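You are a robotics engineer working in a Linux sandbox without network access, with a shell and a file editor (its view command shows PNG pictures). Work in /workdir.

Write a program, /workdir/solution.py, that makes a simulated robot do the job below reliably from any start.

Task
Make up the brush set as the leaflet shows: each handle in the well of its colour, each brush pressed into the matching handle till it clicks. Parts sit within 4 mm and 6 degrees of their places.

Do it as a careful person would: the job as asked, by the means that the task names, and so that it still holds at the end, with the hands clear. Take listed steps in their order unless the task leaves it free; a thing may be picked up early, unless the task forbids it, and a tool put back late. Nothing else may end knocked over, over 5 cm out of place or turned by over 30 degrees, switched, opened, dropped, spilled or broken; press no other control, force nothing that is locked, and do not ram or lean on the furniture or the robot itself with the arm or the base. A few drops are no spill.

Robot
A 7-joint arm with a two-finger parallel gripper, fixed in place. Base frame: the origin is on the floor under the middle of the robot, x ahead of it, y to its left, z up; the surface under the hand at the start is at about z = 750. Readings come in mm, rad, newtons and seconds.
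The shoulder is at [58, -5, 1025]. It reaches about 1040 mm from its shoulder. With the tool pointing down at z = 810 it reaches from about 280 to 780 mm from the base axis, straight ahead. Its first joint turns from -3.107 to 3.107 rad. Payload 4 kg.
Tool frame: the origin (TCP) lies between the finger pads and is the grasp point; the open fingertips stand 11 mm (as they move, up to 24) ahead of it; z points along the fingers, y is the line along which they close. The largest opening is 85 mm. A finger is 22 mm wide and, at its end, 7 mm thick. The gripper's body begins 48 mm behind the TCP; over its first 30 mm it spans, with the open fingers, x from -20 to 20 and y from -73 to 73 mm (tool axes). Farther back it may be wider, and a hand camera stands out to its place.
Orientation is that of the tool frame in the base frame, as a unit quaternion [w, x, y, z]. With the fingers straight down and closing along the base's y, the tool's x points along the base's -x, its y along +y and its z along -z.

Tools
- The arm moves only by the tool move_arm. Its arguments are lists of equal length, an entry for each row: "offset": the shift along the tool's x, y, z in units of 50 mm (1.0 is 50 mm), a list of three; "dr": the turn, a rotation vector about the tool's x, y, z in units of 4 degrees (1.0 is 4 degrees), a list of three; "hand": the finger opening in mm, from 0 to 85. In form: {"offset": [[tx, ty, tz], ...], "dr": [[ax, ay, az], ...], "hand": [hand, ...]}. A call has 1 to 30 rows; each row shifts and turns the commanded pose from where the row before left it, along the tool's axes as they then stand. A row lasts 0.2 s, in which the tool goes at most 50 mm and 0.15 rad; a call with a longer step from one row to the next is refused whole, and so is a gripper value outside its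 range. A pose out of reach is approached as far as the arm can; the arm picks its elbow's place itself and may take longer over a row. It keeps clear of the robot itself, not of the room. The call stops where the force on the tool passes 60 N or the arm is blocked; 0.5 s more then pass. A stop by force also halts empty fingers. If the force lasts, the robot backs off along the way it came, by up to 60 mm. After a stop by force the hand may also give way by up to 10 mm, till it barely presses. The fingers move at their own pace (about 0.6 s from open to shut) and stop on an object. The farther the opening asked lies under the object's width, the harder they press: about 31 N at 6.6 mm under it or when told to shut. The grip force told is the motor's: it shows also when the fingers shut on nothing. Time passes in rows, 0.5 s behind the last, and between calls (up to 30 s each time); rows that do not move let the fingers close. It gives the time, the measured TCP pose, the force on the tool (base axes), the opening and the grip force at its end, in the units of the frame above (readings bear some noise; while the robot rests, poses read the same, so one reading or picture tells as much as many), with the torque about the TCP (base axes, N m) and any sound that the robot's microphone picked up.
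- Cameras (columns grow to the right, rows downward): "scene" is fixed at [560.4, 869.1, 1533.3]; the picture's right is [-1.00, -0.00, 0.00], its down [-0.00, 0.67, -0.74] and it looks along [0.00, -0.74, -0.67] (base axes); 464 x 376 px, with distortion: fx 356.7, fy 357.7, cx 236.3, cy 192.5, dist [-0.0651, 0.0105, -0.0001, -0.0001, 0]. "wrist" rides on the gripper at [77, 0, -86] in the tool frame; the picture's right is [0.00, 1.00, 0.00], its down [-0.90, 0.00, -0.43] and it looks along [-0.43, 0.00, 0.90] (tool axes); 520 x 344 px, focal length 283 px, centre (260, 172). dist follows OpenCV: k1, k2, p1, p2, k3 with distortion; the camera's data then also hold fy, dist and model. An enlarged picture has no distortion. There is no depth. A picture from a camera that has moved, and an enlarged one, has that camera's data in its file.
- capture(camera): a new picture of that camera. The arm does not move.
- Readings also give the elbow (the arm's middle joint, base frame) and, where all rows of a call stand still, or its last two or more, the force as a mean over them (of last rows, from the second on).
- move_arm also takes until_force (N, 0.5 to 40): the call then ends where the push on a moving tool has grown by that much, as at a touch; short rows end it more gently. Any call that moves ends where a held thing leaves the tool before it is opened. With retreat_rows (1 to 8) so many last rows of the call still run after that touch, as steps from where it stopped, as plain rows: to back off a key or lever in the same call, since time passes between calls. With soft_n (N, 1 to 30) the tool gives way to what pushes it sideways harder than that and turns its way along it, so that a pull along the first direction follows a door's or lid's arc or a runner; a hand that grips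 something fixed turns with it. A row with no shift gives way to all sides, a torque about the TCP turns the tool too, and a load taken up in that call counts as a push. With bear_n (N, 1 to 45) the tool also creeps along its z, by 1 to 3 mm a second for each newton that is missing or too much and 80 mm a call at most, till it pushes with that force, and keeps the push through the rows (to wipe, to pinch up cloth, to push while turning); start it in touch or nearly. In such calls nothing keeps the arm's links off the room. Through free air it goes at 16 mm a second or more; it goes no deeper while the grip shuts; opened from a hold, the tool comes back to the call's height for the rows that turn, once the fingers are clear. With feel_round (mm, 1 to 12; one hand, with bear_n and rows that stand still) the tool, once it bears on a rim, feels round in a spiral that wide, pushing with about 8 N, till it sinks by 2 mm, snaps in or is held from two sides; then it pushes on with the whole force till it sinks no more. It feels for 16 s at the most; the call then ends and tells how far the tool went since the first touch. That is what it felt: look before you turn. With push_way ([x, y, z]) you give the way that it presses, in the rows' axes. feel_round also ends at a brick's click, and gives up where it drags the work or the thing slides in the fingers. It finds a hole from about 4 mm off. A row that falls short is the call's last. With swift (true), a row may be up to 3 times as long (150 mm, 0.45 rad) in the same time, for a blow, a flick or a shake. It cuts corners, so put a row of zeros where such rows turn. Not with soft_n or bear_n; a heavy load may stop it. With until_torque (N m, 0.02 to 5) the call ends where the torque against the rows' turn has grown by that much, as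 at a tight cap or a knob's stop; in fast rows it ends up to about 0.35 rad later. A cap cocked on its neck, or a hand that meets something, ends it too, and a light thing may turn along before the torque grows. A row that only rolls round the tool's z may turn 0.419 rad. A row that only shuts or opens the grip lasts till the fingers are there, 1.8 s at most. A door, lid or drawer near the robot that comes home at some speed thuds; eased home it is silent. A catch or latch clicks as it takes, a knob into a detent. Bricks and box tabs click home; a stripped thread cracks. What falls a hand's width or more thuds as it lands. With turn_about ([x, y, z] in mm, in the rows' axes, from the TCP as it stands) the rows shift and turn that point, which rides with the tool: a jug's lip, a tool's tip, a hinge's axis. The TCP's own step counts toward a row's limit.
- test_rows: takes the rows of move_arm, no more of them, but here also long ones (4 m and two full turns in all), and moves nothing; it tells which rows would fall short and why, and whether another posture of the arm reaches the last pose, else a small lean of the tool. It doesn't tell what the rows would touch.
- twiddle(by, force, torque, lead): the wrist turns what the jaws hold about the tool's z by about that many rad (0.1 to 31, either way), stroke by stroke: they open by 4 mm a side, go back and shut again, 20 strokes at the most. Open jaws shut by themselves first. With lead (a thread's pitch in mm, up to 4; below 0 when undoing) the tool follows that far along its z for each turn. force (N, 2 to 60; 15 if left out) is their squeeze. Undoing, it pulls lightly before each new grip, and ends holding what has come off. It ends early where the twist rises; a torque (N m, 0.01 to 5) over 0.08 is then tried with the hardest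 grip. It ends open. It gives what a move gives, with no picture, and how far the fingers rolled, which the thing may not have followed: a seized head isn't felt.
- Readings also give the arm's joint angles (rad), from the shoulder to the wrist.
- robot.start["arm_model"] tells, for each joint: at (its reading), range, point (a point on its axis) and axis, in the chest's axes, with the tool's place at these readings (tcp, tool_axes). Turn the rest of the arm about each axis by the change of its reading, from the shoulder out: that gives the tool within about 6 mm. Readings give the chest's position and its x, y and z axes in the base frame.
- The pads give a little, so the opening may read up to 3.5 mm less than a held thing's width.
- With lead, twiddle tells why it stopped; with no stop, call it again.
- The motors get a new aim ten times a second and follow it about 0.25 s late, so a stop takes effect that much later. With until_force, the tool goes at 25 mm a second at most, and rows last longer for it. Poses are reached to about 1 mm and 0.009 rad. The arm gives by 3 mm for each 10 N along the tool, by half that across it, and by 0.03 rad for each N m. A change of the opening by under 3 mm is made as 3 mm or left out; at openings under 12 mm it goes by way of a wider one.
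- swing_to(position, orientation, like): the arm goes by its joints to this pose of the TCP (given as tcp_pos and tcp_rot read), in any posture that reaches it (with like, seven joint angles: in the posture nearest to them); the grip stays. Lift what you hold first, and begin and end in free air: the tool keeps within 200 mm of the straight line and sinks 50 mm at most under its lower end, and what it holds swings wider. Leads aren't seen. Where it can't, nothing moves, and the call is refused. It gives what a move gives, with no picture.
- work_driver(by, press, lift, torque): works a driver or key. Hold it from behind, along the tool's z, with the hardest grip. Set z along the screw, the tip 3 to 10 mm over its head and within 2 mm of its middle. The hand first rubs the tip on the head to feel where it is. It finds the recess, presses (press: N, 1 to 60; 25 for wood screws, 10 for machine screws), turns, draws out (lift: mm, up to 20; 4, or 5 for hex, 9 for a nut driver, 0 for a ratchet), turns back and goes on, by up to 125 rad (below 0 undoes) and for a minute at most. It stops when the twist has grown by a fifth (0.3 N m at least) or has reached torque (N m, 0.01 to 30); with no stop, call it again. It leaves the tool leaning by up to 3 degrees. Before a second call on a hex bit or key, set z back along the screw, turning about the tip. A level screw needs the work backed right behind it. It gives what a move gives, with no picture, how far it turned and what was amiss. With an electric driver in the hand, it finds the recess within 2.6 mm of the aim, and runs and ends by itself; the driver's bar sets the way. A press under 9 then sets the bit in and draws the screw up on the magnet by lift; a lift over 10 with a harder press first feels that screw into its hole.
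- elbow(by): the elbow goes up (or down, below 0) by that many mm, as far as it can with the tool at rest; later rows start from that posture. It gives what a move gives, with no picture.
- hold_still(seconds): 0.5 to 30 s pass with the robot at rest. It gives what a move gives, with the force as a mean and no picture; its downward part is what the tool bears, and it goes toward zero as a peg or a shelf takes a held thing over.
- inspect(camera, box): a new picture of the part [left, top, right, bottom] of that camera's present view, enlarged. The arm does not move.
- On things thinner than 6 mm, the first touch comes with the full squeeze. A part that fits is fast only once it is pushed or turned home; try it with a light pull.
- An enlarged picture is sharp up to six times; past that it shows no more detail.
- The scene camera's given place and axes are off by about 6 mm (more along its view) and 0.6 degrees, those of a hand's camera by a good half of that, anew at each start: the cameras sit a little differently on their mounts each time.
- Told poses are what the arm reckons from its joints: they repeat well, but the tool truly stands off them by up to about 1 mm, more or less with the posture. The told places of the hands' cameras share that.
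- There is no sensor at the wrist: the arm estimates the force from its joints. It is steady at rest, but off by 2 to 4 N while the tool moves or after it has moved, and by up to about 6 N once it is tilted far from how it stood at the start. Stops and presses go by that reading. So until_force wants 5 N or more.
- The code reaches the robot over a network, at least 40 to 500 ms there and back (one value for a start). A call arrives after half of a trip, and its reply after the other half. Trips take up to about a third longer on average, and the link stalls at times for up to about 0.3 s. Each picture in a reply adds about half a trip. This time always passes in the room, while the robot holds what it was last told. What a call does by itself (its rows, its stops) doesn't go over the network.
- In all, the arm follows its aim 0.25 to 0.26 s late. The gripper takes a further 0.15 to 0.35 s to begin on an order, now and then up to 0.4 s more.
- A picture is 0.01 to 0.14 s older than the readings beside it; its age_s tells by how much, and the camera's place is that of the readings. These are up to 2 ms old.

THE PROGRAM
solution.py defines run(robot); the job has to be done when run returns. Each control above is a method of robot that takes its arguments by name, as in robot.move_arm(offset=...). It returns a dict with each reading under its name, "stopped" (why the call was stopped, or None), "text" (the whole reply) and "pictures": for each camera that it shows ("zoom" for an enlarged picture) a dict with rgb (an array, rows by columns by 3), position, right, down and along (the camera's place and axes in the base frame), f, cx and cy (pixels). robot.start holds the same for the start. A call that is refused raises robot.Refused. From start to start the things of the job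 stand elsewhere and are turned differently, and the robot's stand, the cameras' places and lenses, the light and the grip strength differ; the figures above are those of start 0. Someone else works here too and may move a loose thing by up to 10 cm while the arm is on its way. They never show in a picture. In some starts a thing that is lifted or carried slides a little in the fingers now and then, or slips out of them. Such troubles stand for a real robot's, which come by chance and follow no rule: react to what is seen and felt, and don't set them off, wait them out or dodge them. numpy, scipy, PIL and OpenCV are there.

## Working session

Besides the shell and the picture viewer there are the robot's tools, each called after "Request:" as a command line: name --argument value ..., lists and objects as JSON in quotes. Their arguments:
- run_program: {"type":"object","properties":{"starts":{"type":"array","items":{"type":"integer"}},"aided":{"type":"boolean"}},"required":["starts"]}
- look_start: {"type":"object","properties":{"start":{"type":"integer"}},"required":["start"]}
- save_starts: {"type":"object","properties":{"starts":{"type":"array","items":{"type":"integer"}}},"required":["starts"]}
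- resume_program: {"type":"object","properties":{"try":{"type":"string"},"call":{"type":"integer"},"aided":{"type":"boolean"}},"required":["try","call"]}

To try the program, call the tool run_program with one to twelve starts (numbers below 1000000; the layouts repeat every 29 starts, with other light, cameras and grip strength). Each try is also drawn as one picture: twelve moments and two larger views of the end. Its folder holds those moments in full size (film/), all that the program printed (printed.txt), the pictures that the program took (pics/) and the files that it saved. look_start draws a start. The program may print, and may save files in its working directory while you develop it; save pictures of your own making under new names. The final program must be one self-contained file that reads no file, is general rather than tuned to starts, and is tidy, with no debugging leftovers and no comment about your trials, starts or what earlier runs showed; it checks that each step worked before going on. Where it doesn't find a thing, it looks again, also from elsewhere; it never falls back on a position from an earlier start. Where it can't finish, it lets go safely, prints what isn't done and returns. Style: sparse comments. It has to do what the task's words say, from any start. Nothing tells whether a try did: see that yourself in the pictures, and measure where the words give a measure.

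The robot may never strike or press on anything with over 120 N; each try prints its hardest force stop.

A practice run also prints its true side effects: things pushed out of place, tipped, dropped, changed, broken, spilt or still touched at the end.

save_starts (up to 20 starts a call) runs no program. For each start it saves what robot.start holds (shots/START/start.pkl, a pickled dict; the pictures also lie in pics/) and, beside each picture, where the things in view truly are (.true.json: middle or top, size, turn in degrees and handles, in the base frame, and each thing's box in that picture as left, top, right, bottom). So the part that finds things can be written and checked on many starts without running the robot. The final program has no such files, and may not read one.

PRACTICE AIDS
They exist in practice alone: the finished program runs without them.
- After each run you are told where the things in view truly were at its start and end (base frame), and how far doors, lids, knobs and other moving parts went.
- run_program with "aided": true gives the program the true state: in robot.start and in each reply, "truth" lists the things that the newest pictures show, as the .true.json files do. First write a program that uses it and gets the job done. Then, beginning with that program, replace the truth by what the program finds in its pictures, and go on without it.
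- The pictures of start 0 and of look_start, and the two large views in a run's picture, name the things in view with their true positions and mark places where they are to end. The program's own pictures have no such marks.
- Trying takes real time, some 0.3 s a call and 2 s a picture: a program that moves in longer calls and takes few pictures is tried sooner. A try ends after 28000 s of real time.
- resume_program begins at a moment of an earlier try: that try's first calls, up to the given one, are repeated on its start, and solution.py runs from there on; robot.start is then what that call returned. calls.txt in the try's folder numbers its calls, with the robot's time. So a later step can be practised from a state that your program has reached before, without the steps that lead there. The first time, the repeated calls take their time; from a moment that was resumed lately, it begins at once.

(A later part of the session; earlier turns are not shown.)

Request:
run_program --starts '[1,3,4,5,8,9,10,11,15,22,24,47]' --aided true

```text
start 1: the program ran to its end; ended at 636 s after 467 calls; force stops 0; side effects: none; picture: runs/016_start1/film.png
truly, at the start (base frame, mm): red brush handle middle [662.0, 142.0, 797.0], turned 62.0 degrees; orange brush handle middle [743.0, 256.0, 797.0], turned -114.0 degrees; yellow brush handle middle [706.0, 377.0, 797.0], turned -144.0 degrees; green brush handle middle [448.0, 43.0, 785.0], turned 40.0 degrees; blue brush handle middle [539.0, 93.0, 797.0], turned 45.0 degrees; purple brush handle middle [495.0, 59.0, 797.0], turned -68.0 degrees; red tube brush middle [665.0, -138.0, 824.0], turned 0.0 degrees; orange tube brush middle [535.0, -202.0, 824.0], turned 0.0 degrees; yellow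 tube brush middle [600.0, -138.0, 824.0], turned 0.0 degrees; green tube brush middle [665.0, -202.0, 824.0], turned 0.0 degrees; blue tube brush middle [525.0, 183.0, 777.0], turned -45.0 degrees; purple tube brush middle [724.0, -184.0, 780.0], turned 25.0 degrees; brush set kit board middle [635.0, 80.0, 764.0], turned -90.0 degrees; white brush stand middle [730.0, 80.0, 778.0], turned -90.0 degrees
truly, at the end (base frame, mm): red brush handle middle [737.0, 194.0, 803.0], turned 64.0 degrees; orange brush handle middle [738.0, 148.0, 803.0], turned -50.0 degrees; yellow brush handle middle [738.0, 102.0, 803.0], turned -137.0 degrees; green brush handle middle [737.0, 56.0, 803.0], turned 42.0 degrees; blue brush handle middle [737.0, 10.0, 803.0], turned 45.0 degrees; purple brush handle middle [738.0, -36.0, 803.0], turned -55.0 degrees; red tube brush middle [737.0, 194.0, 885.0], turned 0.0 degrees; orange tube brush middle [738.0, 148.0, 885.0], turned 50.0 degrees; yellow tube brush middle [738.0, 102.0, 885.0], turned 0.0 degrees; green tube brush middle [737.0, 56.0, 885.0], turned 6.0 degrees; blue tube brush middle [737.0, 10.0, 885.0], turned -69.0 degrees; purple tube brush middle [738.0, -36.0, 885.0], turned -167.0 degrees; brush set kit board middle [635.0, 80.0, 764.0], turned -90.0 degrees; white brush stand middle [730.0, 80.0, 778.0], turned -90.0 degrees
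The brush set is made up.

start 3: the program ran to its end; ended at 681 s after 517 calls; force stops 0; side effects: none; picture: runs/016_start3/film.png
truly, at the start (base frame, mm): red brush handle middle [655.0, 522.0, 785.0], turned 45.0 degrees; orange brush handle middle [438.0, 354.0, 785.0], turned -131.0 degrees; yellow brush handle middle [561.0, 205.0, 797.0], turned -77.0 degrees; green brush handle middle [665.0, 93.0, 797.0], turned -24.0 degrees; blue brush handle middle [517.0, 502.0, 797.0], turned 156.0 degrees; purple brush handle middle [479.0, 501.0, 797.0], turned -85.0 degrees; red tube brush middle [665.0, -38.0, 824.0], turned 0.0 degrees; orange tube brush middle [535.0, -102.0, 824.0], turned 0.0 degrees; yellow tube brush middle [600.0, -38.0, 824.0], turned 0.0 degrees; green tube brush middle [665.0, -102.0, 824.0], turned 0.0 degrees; blue tube brush middle [654.0, -187.0, 767.0], turned -154.0 degrees; purple tube brush middle [522.0, 43.0, 780.0], turned -61.0 degrees; brush set kit board middle [635.0, 180.0, 764.0], turned -90.0 degrees; white brush stand middle [730.0, 180.0, 778.0], turned -90.0 degrees
truly, at the end (base frame, mm): red brush handle middle [739.0, 295.0, 803.0], turned 45.0 degrees; orange brush handle middle [738.0, 249.0, 803.0], turned -116.0 degrees; yellow brush handle middle [739.0, 203.0, 803.0], turned -77.0 degrees; green brush handle middle [739.0, 158.0, 803.0], turned -6.0 degrees; blue brush handle middle [738.0, 111.0, 803.0], turned -170.0 degrees; purple brush handle middle [739.0, 65.0, 803.0], turned -61.0 degrees; red tube brush middle [739.0, 295.0, 885.0], turned -50.0 degrees; orange tube brush middle [738.0, 249.0, 885.0], turned 4.0 degrees; yellow tube brush middle [739.0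, 203.0, 885.0], turned 14.0 degrees; green tube brush middle [739.0, 158.0, 885.0], turned -103.0 degrees; blue tube brush middle [738.0, 111.0, 885.0], turned -120.0 degrees; purple tube brush middle [739.0, 65.0, 885.0], turned -61.0 degrees; brush set kit board middle [635.0, 180.0, 764.0], turned -90.0 degrees; white brush stand middle [730.0, 180.0, 778.0], turned -90.0 degrees
Looking again: the hand met something beside the blue brush
The brush set is made up.

start 4: the program ran to its end; ended at 671 s after 455 calls; force stops 0; side effects: none; picture: runs/016_start4/film.png
truly, at the start (base frame, mm): red brush handle middle [622.0, 311.0, 797.0], turned 137.0 degrees; orange brush handle middle [439.0, 250.0, 785.0], turned -1.0 degrees; yellow brush handle middle [487.0, 274.0, 797.0], turned -171.0 degrees; green brush handle middle [703.0, 494.0, 785.0], turned -95.0 degrees; blue brush handle middle [719.0, 326.0, 797.0], turned 126.0 degrees; purple brush handle middle [462.0, 152.0, 797.0], turned -167.0 degrees; red tube brush middle [665.0, -88.0, 824.0], turned 0.0 degrees; orange tube brush middle [535.0, -152.0, 824.0], turned 0.0 degrees; yellow tube brush middle [600.0, -88.0, 824.0], turned 0.0 degrees; green tube brush middle [665.0, -152.0, 824.0], turned 0.0 degrees; blue tube brush middle [481.0, 50.0, 776.0], turned -131.0 degrees; purple tube brush middle [721.0, -227.0, 768.0], turned -95.0 degrees; brush set kit board middle [635.0, 130.0, 764.0], turned -90.0 degrees; white brush stand middle [730.0, 130.0, 778.0], turned -90.0 degrees
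truly, at the end (base frame, mm): red brush handle middle [737.0, 245.0, 803.0], turned 137.0 degrees; orange brush handle middle [737.0, 198.0, 803.0], turned 72.0 degrees; yellow brush handle middle [737.0, 152.0, 803.0], turned -167.0 degrees; green brush handle middle [738.0, 107.0, 803.0], turned -99.0 degrees; blue brush handle middle [737.0, 61.0, 803.0], turned 127.0 degrees; purple brush handle middle [737.0, 14.0, 803.0], turned -157.0 degrees; red tube brush middle [737.0, 245.0, 885.0], turned 0.0 degrees; orange tube brush middle [737.0, 198.0, 885.0], turned 50.0 degrees; yellow tube brush middle [737.0, 152.0, 885.0], turned 5.0 degrees; green tube brush middle [738.0, 107.0, 885.0], turned 5.0 degrees; blue tube brush middle [738.0, 61.0, 885.0], turned -135.0 degrees; purple tube brush middle [737.0, 14.0, 885.0], turned -151.0 degrees; brush set kit board middle [635.0, 130.0, 764.0], turned -90.0 degrees; white brush stand middle [730.0, 130.0, 778.0], turned -90.0 degrees
The brush set is made up.

start 5: the program ran to its end; ended at 802 s after 567 calls; force stops 0; side effects: none; picture: runs/016_start5/film.png
truly, at the start (base frame, mm): red brush handle middle [553.0, 445.0, 785.0], turned -74.0 degrees; orange brush handle middle [521.0, 160.0, 797.0], turned 115.0 degrees; yellow brush handle middle [738.0, 384.0, 797.0], turned -126.0 degrees; green brush handle middle [437.0, 91.0, 785.0], turned -17.0 degrees; blue brush handle middle [735.0, 314.0, 797.0], turned -117.0 degrees; purple brush handle middle [542.0, 46.0, 797.0], turned 143.0 degrees; red tube brush middle [665.0, -138.0, 824.0], turned 0.0 degrees; orange tube brush middle [535.0, -202.0, 824.0], turned 0.0 degrees; yellow tube brush middle [600.0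, -138.0, 824.0], turned 0.0 degrees; green tube brush middle [665.0, -202.0, 824.0], turned 0.0 degrees; blue tube brush middle [580.0, -359.0, 765.0], turned -90.0 degrees; purple tube brush middle [458.0, -197.0, 780.0], turned -31.0 degrees; brush set kit board middle [635.0, 80.0, 764.0], turned -90.0 degrees; white brush stand middle [730.0, 80.0, 778.0], turned -90.0 degrees
truly, at the end (base frame, mm): red brush handle middle [737.0, 195.0, 803.0], turned -99.0 degrees; orange brush handle middle [738.0, 149.0, 803.0], turned 115.0 degrees; yellow brush handle middle [737.0, 103.0, 803.0], turned -115.0 degrees; green brush handle middle [737.0, 56.0, 803.0], turned -17.0 degrees; blue brush handle middle [737.0, 11.0, 803.0], turned -107.0 degrees; purple brush handle middle [737.0, -35.0, 803.0], turned 174.0 degrees; red tube brush middle [737.0, 195.0, 885.0], turned 0.0 degrees; orange tube brush middle [738.0, 149.0, 885.0], turned 50.0 degrees; yellow tube brush middle [737.0, 103.0, 885.0], turned 0.0 degrees; green tube brush middle [737.0, 56.0, 885.0], turned 0.0 degrees; blue tube brush middle [737.0, 11.0, 885.0], turned 178.0 degrees; purple tube brush middle [737.0, -35.0, 885.0], turned -131.0 degrees; brush set kit board middle [635.0, 80.0, 764.0], turned -90.0 degrees; white brush stand middle [730.0, 80.0, 778.0], turned -90.0 degrees
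Looking again: stopped on the way: stopped in row 8: the held thing left the tool; the commanded pose is now the measured one
The brush set is made up.

start 8: the program ran to its end; ended at 1335 s after 944 calls; force stops 0; side effects: none; picture: runs/016_start8/film.png
truly, at the start (base frame, mm): red brush handle middle [481.0, 261.0, 797.0], turned 166.0 degrees; orange brush handle middle [501.0, 78.0, 797.0], turned 114.0 degrees; yellow brush handle middle [465.0, 172.0, 797.0], turned 16.0 degrees; green brush handle middle [598.0, 398.0, 797.0], turned 103.0 degrees; blue brush handle middle [678.0, 441.0, 785.0], turned -168.0 degrees; purple brush handle middle [625.0, 160.0, 797.0], turned 151.0 degrees; red tube brush middle [665.0, -138.0, 824.0], turned 0.0 degrees; orange tube brush middle [535.0, -202.0, 824.0], turned 0.0 degrees; yellow tube brush middle [600.0, -138.0, 824.0], turned 0.0 degrees; green tube brush middle [665.0, -202.0, 824.0], turned 0.0 degrees; blue tube brush middle [450.0, -24.0, 767.0], turned 169.0 degrees; purple tube brush middle [557.0, -22.0, 780.0], turned 132.0 degrees
truly, at the end (base frame, mm): red brush handle middle [737.0, 194.0, 803.0], turned 166.0 degrees; orange brush handle middle [738.0, 148.0, 803.0], turned -175.0 degrees; yellow brush handle middle [737.0, 102.0, 803.0], turned 17.0 degrees; green brush handle middle [737.0, 56.0, 803.0], turned 108.0 degrees; blue brush handle middle [737.0, 10.0, 803.0], turned 159.0 degrees; purple brush handle middle [739.0, -35.0, 803.0], turned 172.0 degrees; red tube brush middle [737.0, 194.0, 885.0], turned 0.0 degrees; orange tube brush middle [738.0, 148.0, 885.0], turned 50.0 degrees; yellow tube brush middle [737.0, 102.0, 885.0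], turned 0.0 degrees; green tube brush middle [737.0, 56.0, 885.0], turned 10.0 degrees; blue tube brush middle [609.0, 163.0, 777.0], turned 78.0 degrees; purple tube brush middle [739.0, -35.0, 885.0], turned 146.0 degrees; brush set kit board middle [635.0, 80.0, 764.0], turned -90.0 degrees; white brush stand middle [730.0, 80.0, 778.0], turned -90.0 degrees
Looking again: the blue brush would not go in
Looking again: the blue brush is not in sight
Looking again: the blue brush is not in sight
Looking again: the blue brush is not in sight
Looking again: the blue brush is not in sight
Looking again: the blue brush is not where it was
Looking again: the blue brush is not in sight
Looking again: the purple brush is not where it was
Not in place: blue brush

start 9: the program ran to its end; ended at 644 s after 485 calls; force stops 0; side effects: none; picture: runs/016_start9/film.png
truly, at the start (base frame, mm): red brush handle middle [438.0, 323.0, 785.0], turned 53.0 degrees; orange brush handle middle [491.0, 170.0, 797.0], turned -85.0 degrees; yellow brush handle middle [722.0, 357.0, 797.0], turned 66.0 degrees; green brush handle middle [512.0, 75.0, 797.0], turned 64.0 degrees; blue brush handle middle [478.0, 309.0, 797.0], turned -64.0 degrees; purple brush handle middle [595.0, 175.0, 797.0], turned -28.0 degrees; red tube brush middle [665.0, -138.0, 824.0], turned 0.0 degrees; orange tube brush middle [535.0, -202.0, 824.0], turned 0.0 degrees; yellow tube brush middle [600.0, -138.0, 824.0], turned 0.0 degrees; green tube brush middle [665.0, -202.0, 824.0], turned 0.0 degrees; blue tube brush middle [726.0, -240.0, 777.0], turned -80.0 degrees; purple tube brush middle [437.0, -30.0, 767.0], turned -177.0 degrees
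truly, at the end (base frame, mm): red brush handle middle [737.0, 195.0, 803.0], turned 63.0 degrees; orange brush handle middle [737.0, 148.0, 803.0], turned 17.0 degrees; yellow brush handle middle [738.0, 102.0, 803.0], turned 69.0 degrees; green brush handle middle [738.0, 56.0, 803.0], turned 65.0 degrees; blue brush handle middle [737.0, 10.0, 803.0], turned -66.0 degrees; purple brush handle middle [738.0, -36.0, 803.0], turned -13.0 degrees; red tube brush middle [737.0, 195.0, 885.0], turned 0.0 degrees; orange tube brush middle [737.0, 148.0, 885.0], turned 50.0 degrees; yellow tube brush middle [738.0, 102.0, 885.0], turned 1.0 degrees; green tube brush middle [738.0, 56.0, 885.0], turned 11.0 degrees; blue tube brush middle [737.0, 10.0, 885.0], turned -100.0 degrees; purple tube brush middle [738.0, -36.0, 885.0], turned -121.0 degrees; brush set kit board middle [635.0, 80.0, 764.0], turned -90.0 degrees; white brush stand middle [730.0, 80.0, 778.0], turned -90.0 degrees
The brush set is made up.

start 10: the program ran to its end; ended at 1542 s after 1063 calls; force stops 0; side effects: none; picture: runs/016_start10/film.png
truly, at the start (base frame, mm): red brush handle middle [467.0, 376.0, 797.0], turned -21.0 degrees; orange brush handle middle [665.0, 287.0, 797.0], turned 19.0 degrees; yellow brush handle middle [606.0, 546.0, 785.0], turned -165.0 degrees; green brush handle middle [557.0, 131.0, 797.0], turned 91.0 degrees; blue brush handle middle [556.0, 254.0, 797.0], turned 15.0 degrees; purple brush handle middle [510.0, 329.0, 797.0], turned -140.0 degrees; red tube brush middle [665.0, -38.0, 824.0], turned 0.0 degrees; orange tube brush middle [535.0, -102.0, 824.0], turned 0.0 degrees; yellow tube brush middle [600.0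, -38.0, 824.0], turned 0.0 degrees; green tube brush middle [665.0, -102.0, 824.0], turned 0.0 degrees; blue tube brush middle [629.0, 110.0, 777.0], turned 36.0 degrees; purple tube brush middle [749.0, -20.0, 780.0], turned -3.0 degrees; brush set kit board middle [635.0, 180.0, 764.0], turned -90.0 degrees; white brush stand middle [730.0, 180.0, 778.0], turned -90.0 degrees
truly, at the end (base frame, mm): red brush handle middle [738.0, 296.0, 803.0], turned -21.0 degrees; orange brush handle middle [739.0, 249.0, 803.0], turned 79.0 degrees; yellow brush handle middle [739.0, 202.0, 803.0], turned 175.0 degrees; green brush handle middle [738.0, 157.0, 803.0], turned -145.0 degrees; blue brush handle middle [738.0, 111.0, 803.0], turned 48.0 degrees; purple brush handle middle [738.0, 65.0, 803.0], turned -134.0 degrees; red tube brush middle [738.0, 296.0, 885.0], turned 15.0 degrees; orange tube brush middle [739.0, 249.0, 885.0], turned 30.0 degrees; yellow tube brush middle [739.0, 202.0, 885.0], turned 20.0 degrees; green tube brush middle [738.0, 157.0, 885.0], turned -7.0 degrees; blue tube brush middle [738.0, 111.0, 885.0], turned 178.0 degrees; purple tube brush middle [614.0, 91.0, 779.0], turned 101.0 degrees; brush set kit board middle [635.0, 180.0, 764.0], turned -90.0 degrees; white brush stand middle [730.0, 180.0, 778.0], turned -90.0 degrees
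Looking again: stopped on the way: stopped in row 4: the held thing left the tool; the commanded pose is now the measured one
Looking again: the hand met something beside the purple brush
Looking again: the hand met something beside the purple brush
Looking again: the purple brush would not go in
Looking again: the purple brush would not go in
Looking again: the purple brush would not go in
Looking again: the purple brush would not go in
Looking again: the purple brush would not go in
Not in place: purple brush

start 11: the program ran to its end; ended at 803 s after 572 calls; force stops 0; side effects: none; picture: runs/016_start11/film.png
truly, at the start (base frame, mm): red brush handle middle [584.0, -5.0, 797.0], turned 131.0 degrees; orange brush handle middle [475.0, 329.0, 797.0], turned -168.0 degrees; yellow brush handle middle [463.0, 149.0, 797.0], turned 154.0 degrees; green brush handle middle [597.0, 239.0, 797.0], turned 76.0 degrees; blue brush handle middle [723.0, 273.0, 797.0], turned -147.0 degrees; purple brush handle middle [504.0, 401.0, 797.0], turned -59.0 degrees; red tube brush middle [665.0, -138.0, 824.0], turned 0.0 degrees; orange tube brush middle [535.0, -202.0, 824.0], turned 0.0 degrees; yellow tube brush middle [600.0, -138.0, 824.0], turned 0.0 degrees; green tube brush middle [665.0, -202.0, 824.0], turned 0.0 degrees; blue tube brush middle [555.0, -289.0, 765.0], turned -166.0 degrees; purple tube brush middle [492.0, -6.0, 780.0], turned -61.0 degrees; brush set kit board middle [635.0, 80.0, 764.0], turned -90.0 degrees; white brush stand middle [730.0, 80.0, 778.0], turned -90.0 degrees
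truly, at the end (base frame, mm): red brush handle middle [737.0, 194.0, 803.0], turned 130.0 degrees; orange brush handle middle [738.0, 148.0, 803.0], turned -98.0 degrees; yellow brush handle middle [738.0, 102.0, 803.0], turned 154.0 degrees; green brush handle middle [737.0, 56.0, 803.0], turned 76.0 degrees; blue brush handle middle [738.0, 10.0, 803.0], turned -132.0 degrees; purple brush handle middle [737.0, -36.0, 803.0], turned -59.0 degrees; red tube brush middle [737.0, 194.0, 885.0], turned 0.0 degrees; orange tube brush middle [738.0, 148.0, 885.0], turned 55.0 degrees; yellow tube brush middle [738.0, 103.0, 885.0], turned 6.0 degrees; green tube brush middle [737.0, 56.0, 885.0], turned 5.0 degrees; blue tube brush middle [738.0, 10.0, 885.0], turned -100.0 degrees; purple tube brush middle [737.0, -36.0, 885.0], turned -70.0 degrees; brush set kit board middle [635.0, 80.0, 764.0], turned -90.0 degrees; white brush stand middle [730.0, 80.0, 778.0], turned -90.0 degrees
Looking again: the purple brush has moved
Looking again: no way to get there
The brush set is made up.

start 15: the program ran to its end; ended at 670 s after 495 calls; force stops 0; side effects: none; picture: runs/016_start15/film.png
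truly, at the start (base frame, mm): red brush handle middle [572.0, 94.0, 797.0], turned 52.0 degrees; orange brush handle middle [754.0, 359.0, 797.0], turned -121.0 degrees; yellow brush handle middle [493.0, 363.0, 797.0], turned 65.0 degrees; green brush handle middle [448.0, 181.0, 785.0], turned -105.0 degrees; blue brush handle middle [451.0, 235.0, 785.0], turned 162.0 degrees; purple brush handle middle [658.0, 362.0, 797.0], turned 95.0 degrees; red tube brush middle [665.0, -38.0, 824.0], turned 0.0 degrees; orange tube brush middle [535.0, -102.0, 824.0], turned 0.0 degrees; yellow tube brush middle [600.0, -38.0, 824.0], turned 0.0 degrees; green tube brush middle [665.0, -102.0, 824.0], turned 0.0 degrees; blue tube brush middle [735.0, -45.0, 777.0], turned -47.0 degrees; purple tube brush middle [511.0, 159.0, 780.0], turned -21.0 degrees
truly, at the end (base frame, mm): red brush handle middle [738.0, 295.0, 803.0], turned 53.0 degrees; orange brush handle middle [737.0, 248.0, 803.0], turned -109.0 degrees; yellow brush handle middle [738.0, 202.0, 803.0], turned 73.0 degrees; green brush handle middle [738.0, 156.0, 803.0], turned -116.0 degrees; blue brush handle middle [738.0, 111.0, 803.0], turned 152.0 degrees; purple brush handle middle [739.0, 65.0, 803.0], turned 120.0 degrees; red tube brush middle [738.0, 295.0, 885.0], turned -42.0 degrees; orange tube brush middle [737.0, 248.0, 885.0], turned -1.0 degrees; yellow tube brush middle [738.0, 202.0, 885.0], turned 14.0 degrees; green tube brush middle [738.0, 156.0, 885.0], turned 6.0 degrees; blue tube brush middle [738.0, 111.0, 885.0], turned -59.0 degrees; purple tube brush middle [739.0, 65.0, 885.0], turned -65.0 degrees; brush set kit board middle [635.0, 180.0, 764.0], turned -90.0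 degrees; white brush stand middle [730.0, 180.0, 778.0], turned -90.0 degrees
The brush set is made up.

start 22: the program ran to its end; ended at 815 s after 467 calls; force stops 0; side effects: none; picture: runs/016_start22/film.png
truly, at the start (base frame, mm): red brush handle middle [521.0, 239.0, 797.0], turned 39.0 degrees; orange brush handle middle [475.0, 165.0, 797.0], turned 125.0 degrees; yellow brush handle middle [680.0, 436.0, 785.0], turned 128.0 degrees; green brush handle middle [581.0, 161.0, 797.0], turned -91.0 degrees; blue brush handle middle [526.0, 197.0, 797.0], turned -62.0 degrees; purple brush handle middle [598.0, 435.0, 785.0], turned 162.0 degrees; red tube brush middle [665.0, -138.0, 824.0], turned 0.0 degrees; orange tube brush middle [535.0, -202.0, 824.0], turned 0.0 degrees; yellow tube brush middle [600.0, -138.0, 824.0], turned 0.0 degrees; green tube brush middle [665.0, -202.0, 824.0], turned 0.0 degrees; blue tube brush middle [638.0, 9.0, 777.0], turned 60.0 degrees; purple tube brush middle [424.0, -232.0, 767.0], turned 173.0 degrees
truly, at the end (base frame, mm): red brush handle middle [737.0, 195.0, 803.0], turned 60.0 degrees; orange brush handle middle [737.0, 148.0, 803.0], turned -137.0 degrees; yellow brush handle middle [738.0, 104.0, 803.0], turned 128.0 degrees; green brush handle middle [738.0, 57.0, 803.0], turned -92.0 degrees; blue brush handle middle [737.0, 10.0, 803.0], turned -70.0 degrees; purple brush handle middle [738.0, -34.0, 803.0], turned 156.0 degrees; red tube brush middle [737.0, 195.0, 885.0], turned 0.0 degrees; orange tube brush middle [737.0, 148.0, 885.0], turned 29.0 degrees; yellow tube brush middle [738.0, 104.0, 885.0], turned 0.0 degrees; green tube brush middle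 [738.0, 57.0, 885.0], turned 10.0 degrees; blue tube brush middle [737.0, 10.0, 885.0], turned -160.0 degrees; purple tube brush middle [738.0, -34.0, 885.0], turned -169.0 degrees; brush set kit board middle [635.0, 80.0, 764.0], turned -90.0 degrees; white brush stand middle [730.0, 80.0, 778.0], turned -90.0 degrees
The brush set is made up.

start 24: the program ran to its end; ended at 606 s after 457 calls; force stops 0; side effects: none; picture: runs/016_start24/film.png
truly, at the start (base frame, mm): red brush handle middle [756.0, 304.0, 797.0], turned -69.0 degrees; orange brush handle middle [684.0, 420.0, 785.0], turned -89.0 degrees; yellow brush handle middle [615.0, 428.0, 785.0], turned 58.0 degrees; green brush handle middle [576.0, 224.0, 797.0], turned 13.0 degrees; blue brush handle middle [657.0, 248.0, 797.0], turned 77.0 degrees; purple brush handle middle [474.0, 259.0, 797.0], turned -39.0 degrees; red tube brush middle [665.0, -138.0, 824.0], turned 0.0 degrees; orange tube brush middle [535.0, -202.0, 824.0], turned 0.0 degrees; yellow tube brush middle [600.0, -138.0, 824.0], turned 0.0 degrees; green tube brush middle [665.0, -202.0, 824.0], turned 0.0 degrees; blue tube brush middle [532.0, -269.0, 767.0], turned -134.0 degrees; purple tube brush middle [583.0, -17.0, 780.0], turned 83.0 degrees
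truly, at the end (base frame, mm): red brush handle middle [737.0, 194.0, 803.0], turned -69.0 degrees; orange brush handle middle [737.0, 148.0, 803.0], turned -90.0 degrees; yellow brush handle middle [737.0, 103.0, 803.0], turned 59.0 degrees; green brush handle middle [737.0, 56.0, 803.0], turned 15.0 degrees; blue brush handle middle [737.0, 10.0, 803.0], turned 73.0 degrees; purple brush handle middle [737.0, -36.0, 803.0], turned -28.0 degrees; red tube brush middle [737.0, 194.0, 885.0], turned 0.0 degrees; orange tube brush middle [737.0, 148.0, 885.0], turned 50.0 degrees; yellow tube brush middle [737.0, 103.0, 885.0], turned 1.0 degrees; green tube brush middle [737.0, 56.0, 885.0], turned 11.0 degrees; blue tube brush middle [737.0, 10.0, 885.0], turned -122.0 degrees; purple tube brush middle [737.0, -36.0, 885.0], turned -71.0 degrees; brush set kit board middle [635.0, 80.0, 764.0], turned -90.0 degrees; white brush stand middle [730.0, 80.0, 778.0], turned -90.0 degrees
The brush set is made up.

start 47: the program ran to its end; ended at 708 s after 494 calls; force stops 0; side effects: none; picture: runs/016_start47/film.png
truly, at the start (base frame, mm): red brush handle middle [488.0, 151.0, 797.0], turned -22.0 degrees; orange brush handle middle [443.0, 79.0, 785.0], turned 28.0 degrees; yellow brush handle middle [623.0, 253.0, 797.0], turned -50.0 degrees; green brush handle middle [678.0, 256.0, 797.0], turned -178.0 degrees; blue brush handle middle [529.0, 166.0, 797.0], turned 79.0 degrees; purple brush handle middle [744.0, 394.0, 797.0], turned -94.0 degrees; red tube brush middle [665.0, -138.0, 824.0], turned 0.0 degrees; orange tube brush middle [535.0, -202.0, 824.0], turned 0.0 degrees; yellow tube brush middle [600.0, -138.0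, 824.0], turned 0.0 degrees; green tube brush middle [665.0, -202.0, 824.0], turned 0.0 degrees; blue tube brush middle [563.0, -55.0, 777.0], turned 71.0 degrees; purple tube brush middle [517.0, -246.0, 780.0], turned 54.0 degrees
truly, at the end (base frame, mm): red brush handle middle [738.0, 196.0, 803.0], turned -22.0 degrees; orange brush handle middle [738.0, 149.0, 803.0], turned 34.0 degrees; yellow brush handle middle [737.0, 102.0, 803.0], turned -50.0 degrees; green brush handle middle [738.0, 56.0, 803.0], turned -176.0 degrees; blue brush handle middle [737.0, 10.0, 803.0], turned 79.0 degrees; purple brush handle middle [739.0, -35.0, 803.0], turned -61.0 degrees; red tube brush middle [738.0, 196.0, 885.0], turned 0.0 degrees; orange tube brush middle [738.0, 149.0, 885.0], turned 50.0 degrees; yellow tube brush middle [737.0, 102.0, 885.0], turned 6.0 degrees; green tube brush middle [738.0, 56.0, 885.0], turned 5.0 degrees; blue tube brush middle [737.0, 10.0, 885.0], turned -170.0 degrees; purple tube brush middle [739.0, -35.0, 885.0], turned -129.0 degrees; brush set kit board middle [635.0, 80.0, 764.0], turned -90.0 degrees; white brush stand middle [730.0, 80.0, 778.0], turned -90.0 degrees
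The brush set is made up.
```

```bash
cd /workdir; python3 dev/summ.py 016 | cut -c1-150 | grep -v confirm | head -150
```

```text
== 016_start1 examines 12 picks 12 noway 0 fmax 7.1 tilt 0  635.8 cpu 85.69
    215.7 neighbour blue brush 14.77 0.87 err [ 1.9  6.3 -0.4] tilt 95/90
    343.0 neighbour purple brush 17.59 0.84 err [ 2.1 -1.4 -2.1] tilt 90/90
    575.2 weakplan purple brush -0.8
== 016_start10 examines 20 picks 19 noway 0 fmax 8.1 tilt 0 1542.0 cpu 189.1
    231.2 neighbour blue brush 13.24 0.95 err [ 1.4  0.6 -1.5] tilt 91/90
    246.0 TROUBLE stopped on the way: stopped in row 4: the held thing left the tool; the commanded pose is now the measured one
    green brush  639.5 held 0.49 [-0.9 0.9 0.2] 0.9 0.89 err [ 0.6 0.2 -0.7] tilt 3/2
    724.6 weakplan purple brush -5.3
    727.0 TROUBLE the hand met something beside the purple brush
    797.2 weakplan purple brush -3.4
    799.7 TROUBLE the hand met something beside the purple brush
    870.1 weakplan purple brush -1.9
    purple brush  883.6 held 0.68 [-6.8 -5.8 12.7] 0.65 0.68 err [ 2.4 3.8 -0.7] tilt 14/9
    purple brush  890.9 held 0.63 [ 4.3 0.2 -8.9] 0.8 0.61 err [ 0. -0.4 -0.4] tilt 4/6
    906.8 MISS purple brush 0.7
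    911.9 MISS purple brush 0.8
    921.6 noclick purple brush 7.5 -0.5
    925.5 noclick purple brush 38.5 3.6
    purple brush  930.7 held 0.52 [-9. 3.6 -6.9] 0.52 0.49 err [-0.7 -2.2 7.7] tilt 3/30
    940.5 aligned [17.8  4.   5.9] [-0.066 -0.037  0.997]
    945.5 noclick purple brush 16.1 8.1
    954.8 aligned [18.1  4.8  5.5] [-0.071 -0.033  0.997]
    959.8 noclick purple brush 17.0 7.3
    959.8 TROUBLE the purple brush would not go in
    purple brush 1052.8 held 0.63 [-0. -9.3 -2.6] 0.69 0.63 err [2.6 1.5 0.2] tilt 13/16
    1063.7 aligned [29.1  7.  18.2] [-0.115 -0.047  0.992]
    1069.5 noclick purple brush 21.7 1.1
    1078.0 aligned [30.   6.4 18.8] [-0.11  -0.05   0.993]
    1084.0 noclick purple brush 21.2 0.6
    1093.2 aligned [29.3  6.2 17.6] [-0.114 -0.051  0.992]
    1099.0 noclick purple brush 21.9 1.3
    1099.0 TROUBLE the purple brush would not go in
    purple brush 1193.0 held 0.62 [-1.2 -4.8 1.1] 0.79 0.73 err [1.2 1.3 0.1] tilt 11/12
    1197.9 aligned [29.5  6.3 19.1] [-0.115 -0.052  0.992]
    1203.9 noclick purple brush 21.7 0.6
    1212.8 aligned [30.   7.7 18.5] [-0.113 -0.057  0.992]
    1218.8 noclick purple brush 22.2 1.3
    1227.6 aligned [29.5  6.4 17.6] [-0.114 -0.051  0.992]
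    1233.4 noclick purple brush 23.1 2.2
    1233.4 TROUBLE the purple brush would not go in
    purple brush 1326.8 held 0.62 [ 0. -4.8 -1. ] 0.8 0.78 err [ 1.3 0.1 -0.4] tilt 10/11
    1331.6 aligned [29.   6.6 20.1] [-0.115 -0.053  0.992]
    1337.6 noclick purple brush 22.4 1.9
    1346.6 aligned [29.   6.9 19.4] [-0.118 -0.051  0.992]
    1352.6 noclick purple brush 22.5 1.0
    1361.3 aligned [29.2  7.5 18.6] [-0.111 -0.048  0.993]
    1367.3 noclick purple brush 23.4 1.2
    1367.3 TROUBLE the purple brush would not go in
    purple brush 1458.9 held 0.61 [ 3.7 -0. -5.7] 0.77 0.67 err [ 0.4 1. -0.1] tilt 5/6
    1469.0 aligned [29.   7.6 19.8] [-0.114 -0.055  0.992]
    1475.0 noclick purple brush 21.9 2.5
    1483.7 aligned [30.5  7.4 19.3] [-0.11  -0.052  0.993]
    1489.7 noclick purple brush 21.9 1.5
    1498.8 aligned [30.4  6.2 18.3] [-0.114 -0.051  0.992]
    1504.5 noclick purple brush 22.4 2.7
    1504.5 TROUBLE the purple brush would not go in
== 016_start11 examines 14 picks 13 noway 1 fmax 3.3 tilt 0  803.4 cpu 102.47
    400.3 neighbour purple brush 15.21 0.63 err [-3.7 -2.1 -1.5] tilt 91/90
    400.3 TROUBLE the purple brush has moved
    610.0 weakplan blue brush -0.6
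    617.8 TROUBLE no way to get there
== 016_start15 examines 13 picks 13 noway 0 fmax 20.8 tilt 0  669.8 cpu 84.73
    226.9 neighbour purple brush 14.32 0.94 err [-0.3  0.4 -0.5] tilt 92/90
    349.0 neighbour blue brush 51.72 0.81 err [ 5.  14.5 15.3] tilt 123/90
    419.6 MISS orange brush -1.3
== 016_start22 examines 12 picks 12 noway 0 fmax 2.1 tilt 0  815.2 cpu 82.65
== 016_start24 examines 12 picks 12 noway 0 fmax 3.1 tilt 0  605.5 cpu 83.38
    159.2 aligned [-1.4 -0.5  5.1] [ 0.002 -0.002  1.   ]
    371.9 neighbour purple brush 15.58 0.94 err [ 1.2  1.9 -2.5] tilt 91/90
== 016_start3 examines 13 picks 13 noway 0 fmax 6.4 tilt 0  680.9 cpu 91.98
    495.3 aligned [-0.9  0.8  5.2] [-0.04  -0.027  0.999]
    519.5 TROUBLE the hand met something beside the blue brush
    604.7 MISS blue brush -0.3
== 016_start4 examines 12 picks 12 noway 0 fmax 3.4 tilt 0  670.9 cpu 83.87
== 016_start47 examines 13 picks 13 noway 0 fmax 3.6 tilt 0  707.9 cpu 90.29
    66.8 secure purple brush
    194.5 examine orange handle 0.7 0.73 err [-0.3 -0.  -0.3] tilt 0/0
    orange brush  468.0 held 0.47 [-0.6 -0.4 0.4] 0.85 0.84 err [ 0.1 -0.2 -0.4] tilt 2/1
    475.2 aligned [-1.   0.9  4.5] [-0.015 -0.011  1.   ]
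    540.6 neighbour blue brush 25.59 0.91 err [ 1.5  5.6 -6.1] tilt 97/90
== 016_start5 examines 16 picks 15 noway 0 fmax 3.8 tilt 0  801.5 cpu 121.85
    66.6 secure purple brush
    357.3 TROUBLE stopped on the way: stopped in row 8: the held thing left the tool; the commanded pose is now the measured one
    451.0 weakplan purple handle -1.2
    488.4 weakplan purple handle 0.9
== 016_start8 examines 14 picks 12 noway 101 fmax 2.6 tilt 0 1334.5 cpu 131.95
    685.2   reply None ['out of reach, approached as far as the arm can: row 3 (row 3: joint 7 at its end (1 is at the shoulder); shor
    693.1   reply None ['out of reach, approached as far as the arm can: row 2 (row 2: joint 7 at its end (1 is at the shoulder); shor
    693.1 aligned [-114.3    8.5   -6.9] [ 0.625 -0.201  0.755]
    697.8 noclick blue brush 16.5 -0.3
    710.5 aligned [-113.7    9.1   -7.6] [ 0.624 -0.2    0.755]
    715.3 noclick blue brush 17.1 -0.2
    727.5 aligned [-112.4    9.1   -6.9] [ 0.625 -0.205  0.753]
    732.2 noclick blue brush 16.9 0.3
    732.2 TROUBLE the blue brush would not go in
    750.2   reply None ['heard: thud'] [ 575.  166. 1052.] [-0.2 -1.1 -0.1]
    755.8   reply None ['out of reach, approached as far as the arm can: row 1 (row 1: joint 6 at its end (1 is at the shoulder); shor
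    757.3 TROUBLE the blue brush is not in sight
    777.6   reply None ['out of reach, approached as far as the arm can: row 1 (row 1: joint 6 at its end (1 is at the shoulder); shor
    795.7 TROUBLE the blue brush is not in sight
    805.3   reply None ['out of reach, approached as far as the arm can: row 2 (row 2: joint 6 at its end (1 is at the shoulder); shor
    852.9 TROUBLE the blue brush is not in sight
    861.9   reply None ['out of reach, approached as far as the arm can: row 1 (row 1: joint 6 at its end (1 is at the shoulder); shor
     922.0 survey 12 [('
    922.0 TROUBLE the blue brush is not in sight
     993.0 survey 12 [('
    1011.9 examine blue brush nan 0.0 err [ -6.2  12.3 -24.8] tilt 55/90
    1011.9 TROUBLE the blue brush is not where it was
    1077.5 survey 12 [('
    1077.5 TROUBLE the blue brush is not in sight
    1147.6 survey 12 [('
    1168.8 examine purple brush nan 0.0 err [-30.1 -28.1  -2.2] tilt 44/90
    1168.8 TROUBLE the purple brush is not where it was
    1239.2 survey 12 [('
    1258.5   reply None ['out of reach, approached as far as the arm can: row 2 (row 2: joint 6 at its end (1 is at the shoulder); sho
== 016_start9 examines 13 picks 13 noway 0 fmax 2.8 tilt 0  643.6 cpu 89.16
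    72.3 secure blue brush
```

```bash
cd /workdir; awk '$1>640 && $1<800' runs/016_start8/log.txt | grep -v "no way" | cut -c1-260; awk '$1>650 && $1<800' runs/016_start8/sync.txt | cut -c1-150
```

```text
 649.9 examine blue brush 0.95 5.97 err [-0.4 -0.8 -0.6] tilt 92/92
 666.1 plan blue brush 1.1 [66.  0. 40.] [-0.94  0.   -0.34] 46.0
 685.2   reply None ['out of reach, approached as far as the arm can: row 3 (row 3: joint 7 at its end (1 is at the shoulder); short by 6.0 mm and 0.087 rad)'] [677.  -8. 925.] [-0.3 -2.4 -1.1]
 687.0 held 0.67 [ 0.7  0.8 -0.3] 0.5 0.49 err [-0.8 -0.5 -0.8] tilt 41/42
 687.0 socket [-0.2  0.6 -0.2] 0.86 err [ 0.1  1.  -1.2] tilt 0/0
 693.1   reply None ['out of reach, approached as far as the arm can: row 2 (row 2: joint 7 at its end (1 is at the shoulder); short by 3.0 mm and 0.0 rad)'] [662.  -7. 892.] [-0.2 -2.2 -1. ]
 693.1 aligned [-114.3    8.5   -6.9] [ 0.625 -0.201  0.755]
 694.6 pushed 12.9 [-0.6 -2.4 -1.2] False
 697.8 press 16.5 [-0.5 -2.2 -0.3] False 18
 702.5 held 0.65 [-0.5 -0.3  3. ] 0.84 0.86 err [-0.6  1.3 -0.7] tilt 39/41
 702.5 socket [-0.3  0.6 -0.2] 0.87 err [-0.   1.1 -1.3] tilt 0/0
 710.5 aligned [-113.7    9.1   -7.6] [ 0.624 -0.2    0.755]
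 712.2 pushed 12.5 [-0.2 -2.7  0.8] False
 715.3 press 17.1 [-0.3 -2.8 -0.2] False 18
 720.2 held 0.66 [-0.3 -0.3  0.6] 0.78 0.78 err [-0.6  0.8 -0.4] tilt 40/42
 720.2 socket [-0.2  0.4 -0.4] 0.87 err [ 0.   0.8 -1.4] tilt 0/0
 727.5 aligned [-112.4    9.1   -6.9] [ 0.625 -0.205  0.753]
 729.0 pushed 11.9 [-0.1 -2.5 -0.4] False
 732.2 press 16.9 [-0.1 -2.9  0.3] False 18
 732.2 TROUBLE the blue brush would not go in
 750.2   reply None ['heard: thud'] [ 575.  166. 1052.] [-0.2 -1.1 -0.1]
 755.8   reply None ['out of reach, approached as far as the arm can: row 1 (row 1: joint 6 at its end (1 is at the shoulder); short by 14.0 mm and 0.035 rad)'] [ 589.  159. 1071.] [ 0.3 -1.8 -1.4]
 757.3 survey 0 []
 757.3 TROUBLE the blue brush is not in sight
 777.6   reply None ['out of reach, approached as far as the arm can: row 1 (row 1: joint 6 at its end (1 is at the shoulder); short by 9.0 mm and 0.017 rad)'] [ 591.  158. 1075.] [ 0.4 -1.2 -0.5]
 795.7 survey 1 []
 795.7 TROUBLE the blue brush is not in sight
 653.3 [433. -21. 853.] [ 0.3  4.3 -0.8] [-0.002  0.001  0.002] [ 0.22  0.31  0.25  2.42  3.08 -0.04  3.02] 
 661.3 [434. -24. 836.] [ 0.3  4.  -0.8] [-0.004 -0.001  0.001] [-0.19  0.38 -0.24  2.41  1.73  0.16  0.5 ] 
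 666.1 [434. -26. 825.] [0.1 3.8 0.1] [-0.006 -0.001 -0.001] [-0.47  0.48 -0.59  2.41  1.75  0.34 -1.87] 
 667.4 [434. -29. 825.] [ 1.1  3.7 -0.5] [-0.006 -0.001 -0.001] [-0.48  0.48 -0.59  2.41  1.77  0.33 -1.87] 
 668.9 [433. -29. 825.] [ 0.4  4.1 -1.1] [-0.006  0.001  0.   ] [-0.48  0.48 -0.59  2.41  1.76  0.33 -1.86] 
 671.6 [433. -29. 782.] [ 0.5  3.8 -1.1] [-0.006  0.001  0.   ] [-0.52  0.69 -0.68  2.44  2.09  0.53 -2.16] 
 673.8 [433. -29. 782.] [ 0.7  3.6 -0.9] [-0.006 -0.001  0.001] [-0.52  0.69 -0.68  2.44  2.09  0.53 -2.16] 
 675.5 [433. -29. 802.] [ 0.2  3.7 -0.7] [-0.006 -0.001  0.001] [-0.52  0.6  -0.66  2.43  1.97  0.44 -2.06] 
 683.3 [658. -14. 917.] [ 0.5  3.9 -0.8] [0.002 0.    0.001] [-0.98  1.67 -1.93  1.45  1.12  1.18  2.83] 
 685.2 [732.  -4. 950.] [-54.9  -3.6 -24.4] [ 0.07   0.718 -0.407] [-0.77  1.91 -2.44  1.36  1.47  1.54  3.06] 
 687.0 [732.  -4. 930.] [-67.5   0.2 -19.5] [ 0.071  0.719 -0.408] [-0.79  1.95 -2.42  1.43  1.48  1.52  3.04] 
 691.9 [732.  -3. 919.] [-74.1   2.2 -16.8] [ 0.073  0.715 -0.405] [-0.8   1.98 -2.41  1.46  1.49  1.51  3.04] 
 693.1 [776. -16. 904.] [-114.2    8.6  -12. ] [ 0.071  0.717 -0.406] [-0.71  2.05 -2.62  1.45  1.62  1.66  3.06] 
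 694.6 [776. -16. 896.] [-118.7   10.2  -10.2] [ 0.071  0.715 -0.407] [-0.76  2.05 -2.52  1.47  1.57  1.59  3.06] 
 697.8 [776. -16. 874.] [-131.9   14.8   -4.8] [ 0.073  0.715 -0.405] [-0.85  2.05 -2.37  1.52  1.5   1.49  3.06] 
 700.8 [732.  -4. 949.] [-66.6  13.9   3.4] [ 0.073  0.715 -0.405] [-0.74  1.9  -2.48  1.43  1.49  1.56  2.97] 
 702.5 [732.  -4. 929.] [-78.9  17.2   8.5] [ 0.073  0.715 -0.405] [-0.77  1.94 -2.47  1.49  1.5   1.54  2.96] 
 708.1 [732.  -4. 920.] [-84.8  20.1  11.2] [ 0.071  0.717 -0.406] [-0.76  1.95 -2.48  1.51  1.5   1.56  2.94] 
 710.5 [776. -16. 904.] [-113.7    9.2  -12.6] [ 0.07   0.716 -0.407] [-0.7   2.04 -2.62  1.43  1.62  1.67  3.06] 
 712.2 [776. -16. 897.] [-118.2   10.   -10.6] [ 0.07   0.716 -0.407] [-0.73  2.05 -2.57  1.45  1.59  1.64  3.06] 
 715.3 [776. -16. 875.] [-132.    14.7   -5.7] [ 0.07   0.716 -0.407] [-0.83  2.04 -2.39  1.5   1.51  1.52  3.06] 
 718.5 [733.  -4. 951.] [-65.2  13.1   3.3] [ 0.07   0.716 -0.404] [-0.73  1.88 -2.5   1.4   1.49  1.58  2.97] 
 720.2 [733.  -4. 931.] [-78.5  17.    8. ] [ 0.07   0.716 -0.407] [-0.75  1.93 -2.48  1.47  1.49  1.57  2.95] 
 725.3 [732.  -4. 919.] [-85.   19.2  10.7] [ 0.075  0.72  -0.405] [-0.76  1.95 -2.47  1.5   1.49  1.56  2.94] 
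 727.5 [774. -15. 903.] [-112.4    9.1  -11.9] [ 0.075  0.72  -0.405] [-0.78  2.   -2.46  1.42  1.52  1.57  3.07] 
 729.0 [774. -15. 896.] [-118.1   10.4   -9.3] [ 0.075  0.72  -0.405] [-0.78  2.01 -2.46  1.45  1.52  1.56  3.06] 
 732.2 [774. -15. 874.] [-131.9   14.9   -4.2] [ 0.075  0.72  -0.405] [-0.83  2.04 -2.38  1.51  1.5   1.51  3.05] 
 739.7 [608.  78. 828.] [-70.8  73.  109.1] [ 0.066  0.716 -0.411] [-0.47  1.33 -1.81  1.35  1.02  1.67 -0.32] 
 742.5 [553.  97. 811.] [-56.4  93.4 147.3] [ 0.071  0.722 -0.407] [-0.26  1.14 -1.54  1.22  0.8   1.75 -1.26] 
 744.3 [553.  97. 791.] [-68.8  97.4 152.7] [ 0.07   0.722 -0.405] [-0.28  1.15 -1.54  1.29  0.8   1.7  -1.3 ] 
 746.2 [553.  97. 781.] [-74.9  99.8 154.3] [ 0.072  0.722 -0.404] [-0.28  1.16 -1.54  1.33  0.81  1.68 -1.32] 
 748.7 [553.  97. 935.] [ 21.5  68.8 117.4] [ 0.071  0.72  -0.405] [-0.05  1.02 -1.22  0.57  0.67  2.06 -0.87] 
 750.2 [553.  97. 935.] [ 21.4  68.7 117.1] [ 0.07   0.722 -0.405] [-0.05  1.02 -1.22  0.58  0.67  2.06 -0.87] 
 753.1 [553.  97. 960.] [ 35.5  62.5 110.8] [ 0.084  0.693 -0.409] [ 0.08  0.92 -0.51  0.45  0.16  2.05 -0.63] 
 754.7 [553.  97. 960.] [ 35.5  62.5 110.6] [ 0.082  0.692 -0.41 ] [ 0.08  0.92 -0.51  0.45  0.16  2.05 -0.63] 
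 755.8 [ 553.   97. 1000.] [35.5 62.5 70.6] [ 0.082  0.692 -0.41 ] [ 0.08  0.92 -0.51  0.45  0.16  2.05 -0.63] 
 757.3 [ 553.   97. 1000.] [35.5 62.5 70.6] [ 0.082  0.692 -0.41 ] [ 0.08  0.92 -0.51  0.45  0.16  2.05 -0.63] 
 776.4 [ 553.   97. 1000.] [35.5 62.5 70.6] [ 0.082  0.692 -0.41 ] [ 0.08  0.92 -0.51  0.45  0.16  2.05 -0.63] 
 777.6 [ 553.   97. 1040.] [37.6 61.2 34.3] [ 0.088  0.689 -0.406] [ 0.09  0.91 -0.41  0.44  0.08  2.06 -0.6 ] 
 778.8 [ 553.   97. 1040.] [37.6 61.1 34.2] [ 0.088  0.689 -0.406] [ 0.09  0.91 -0.41  0.44  0.08  2.06 -0.6 ] 
 795.7 [ 709. -251.  989.] [-177.4   48.8  -35.3] [ 0.096  0.685 -0.41 ] [-0.43  1.03 -0.23  0.63  0.24  2.04  1.28] 
```

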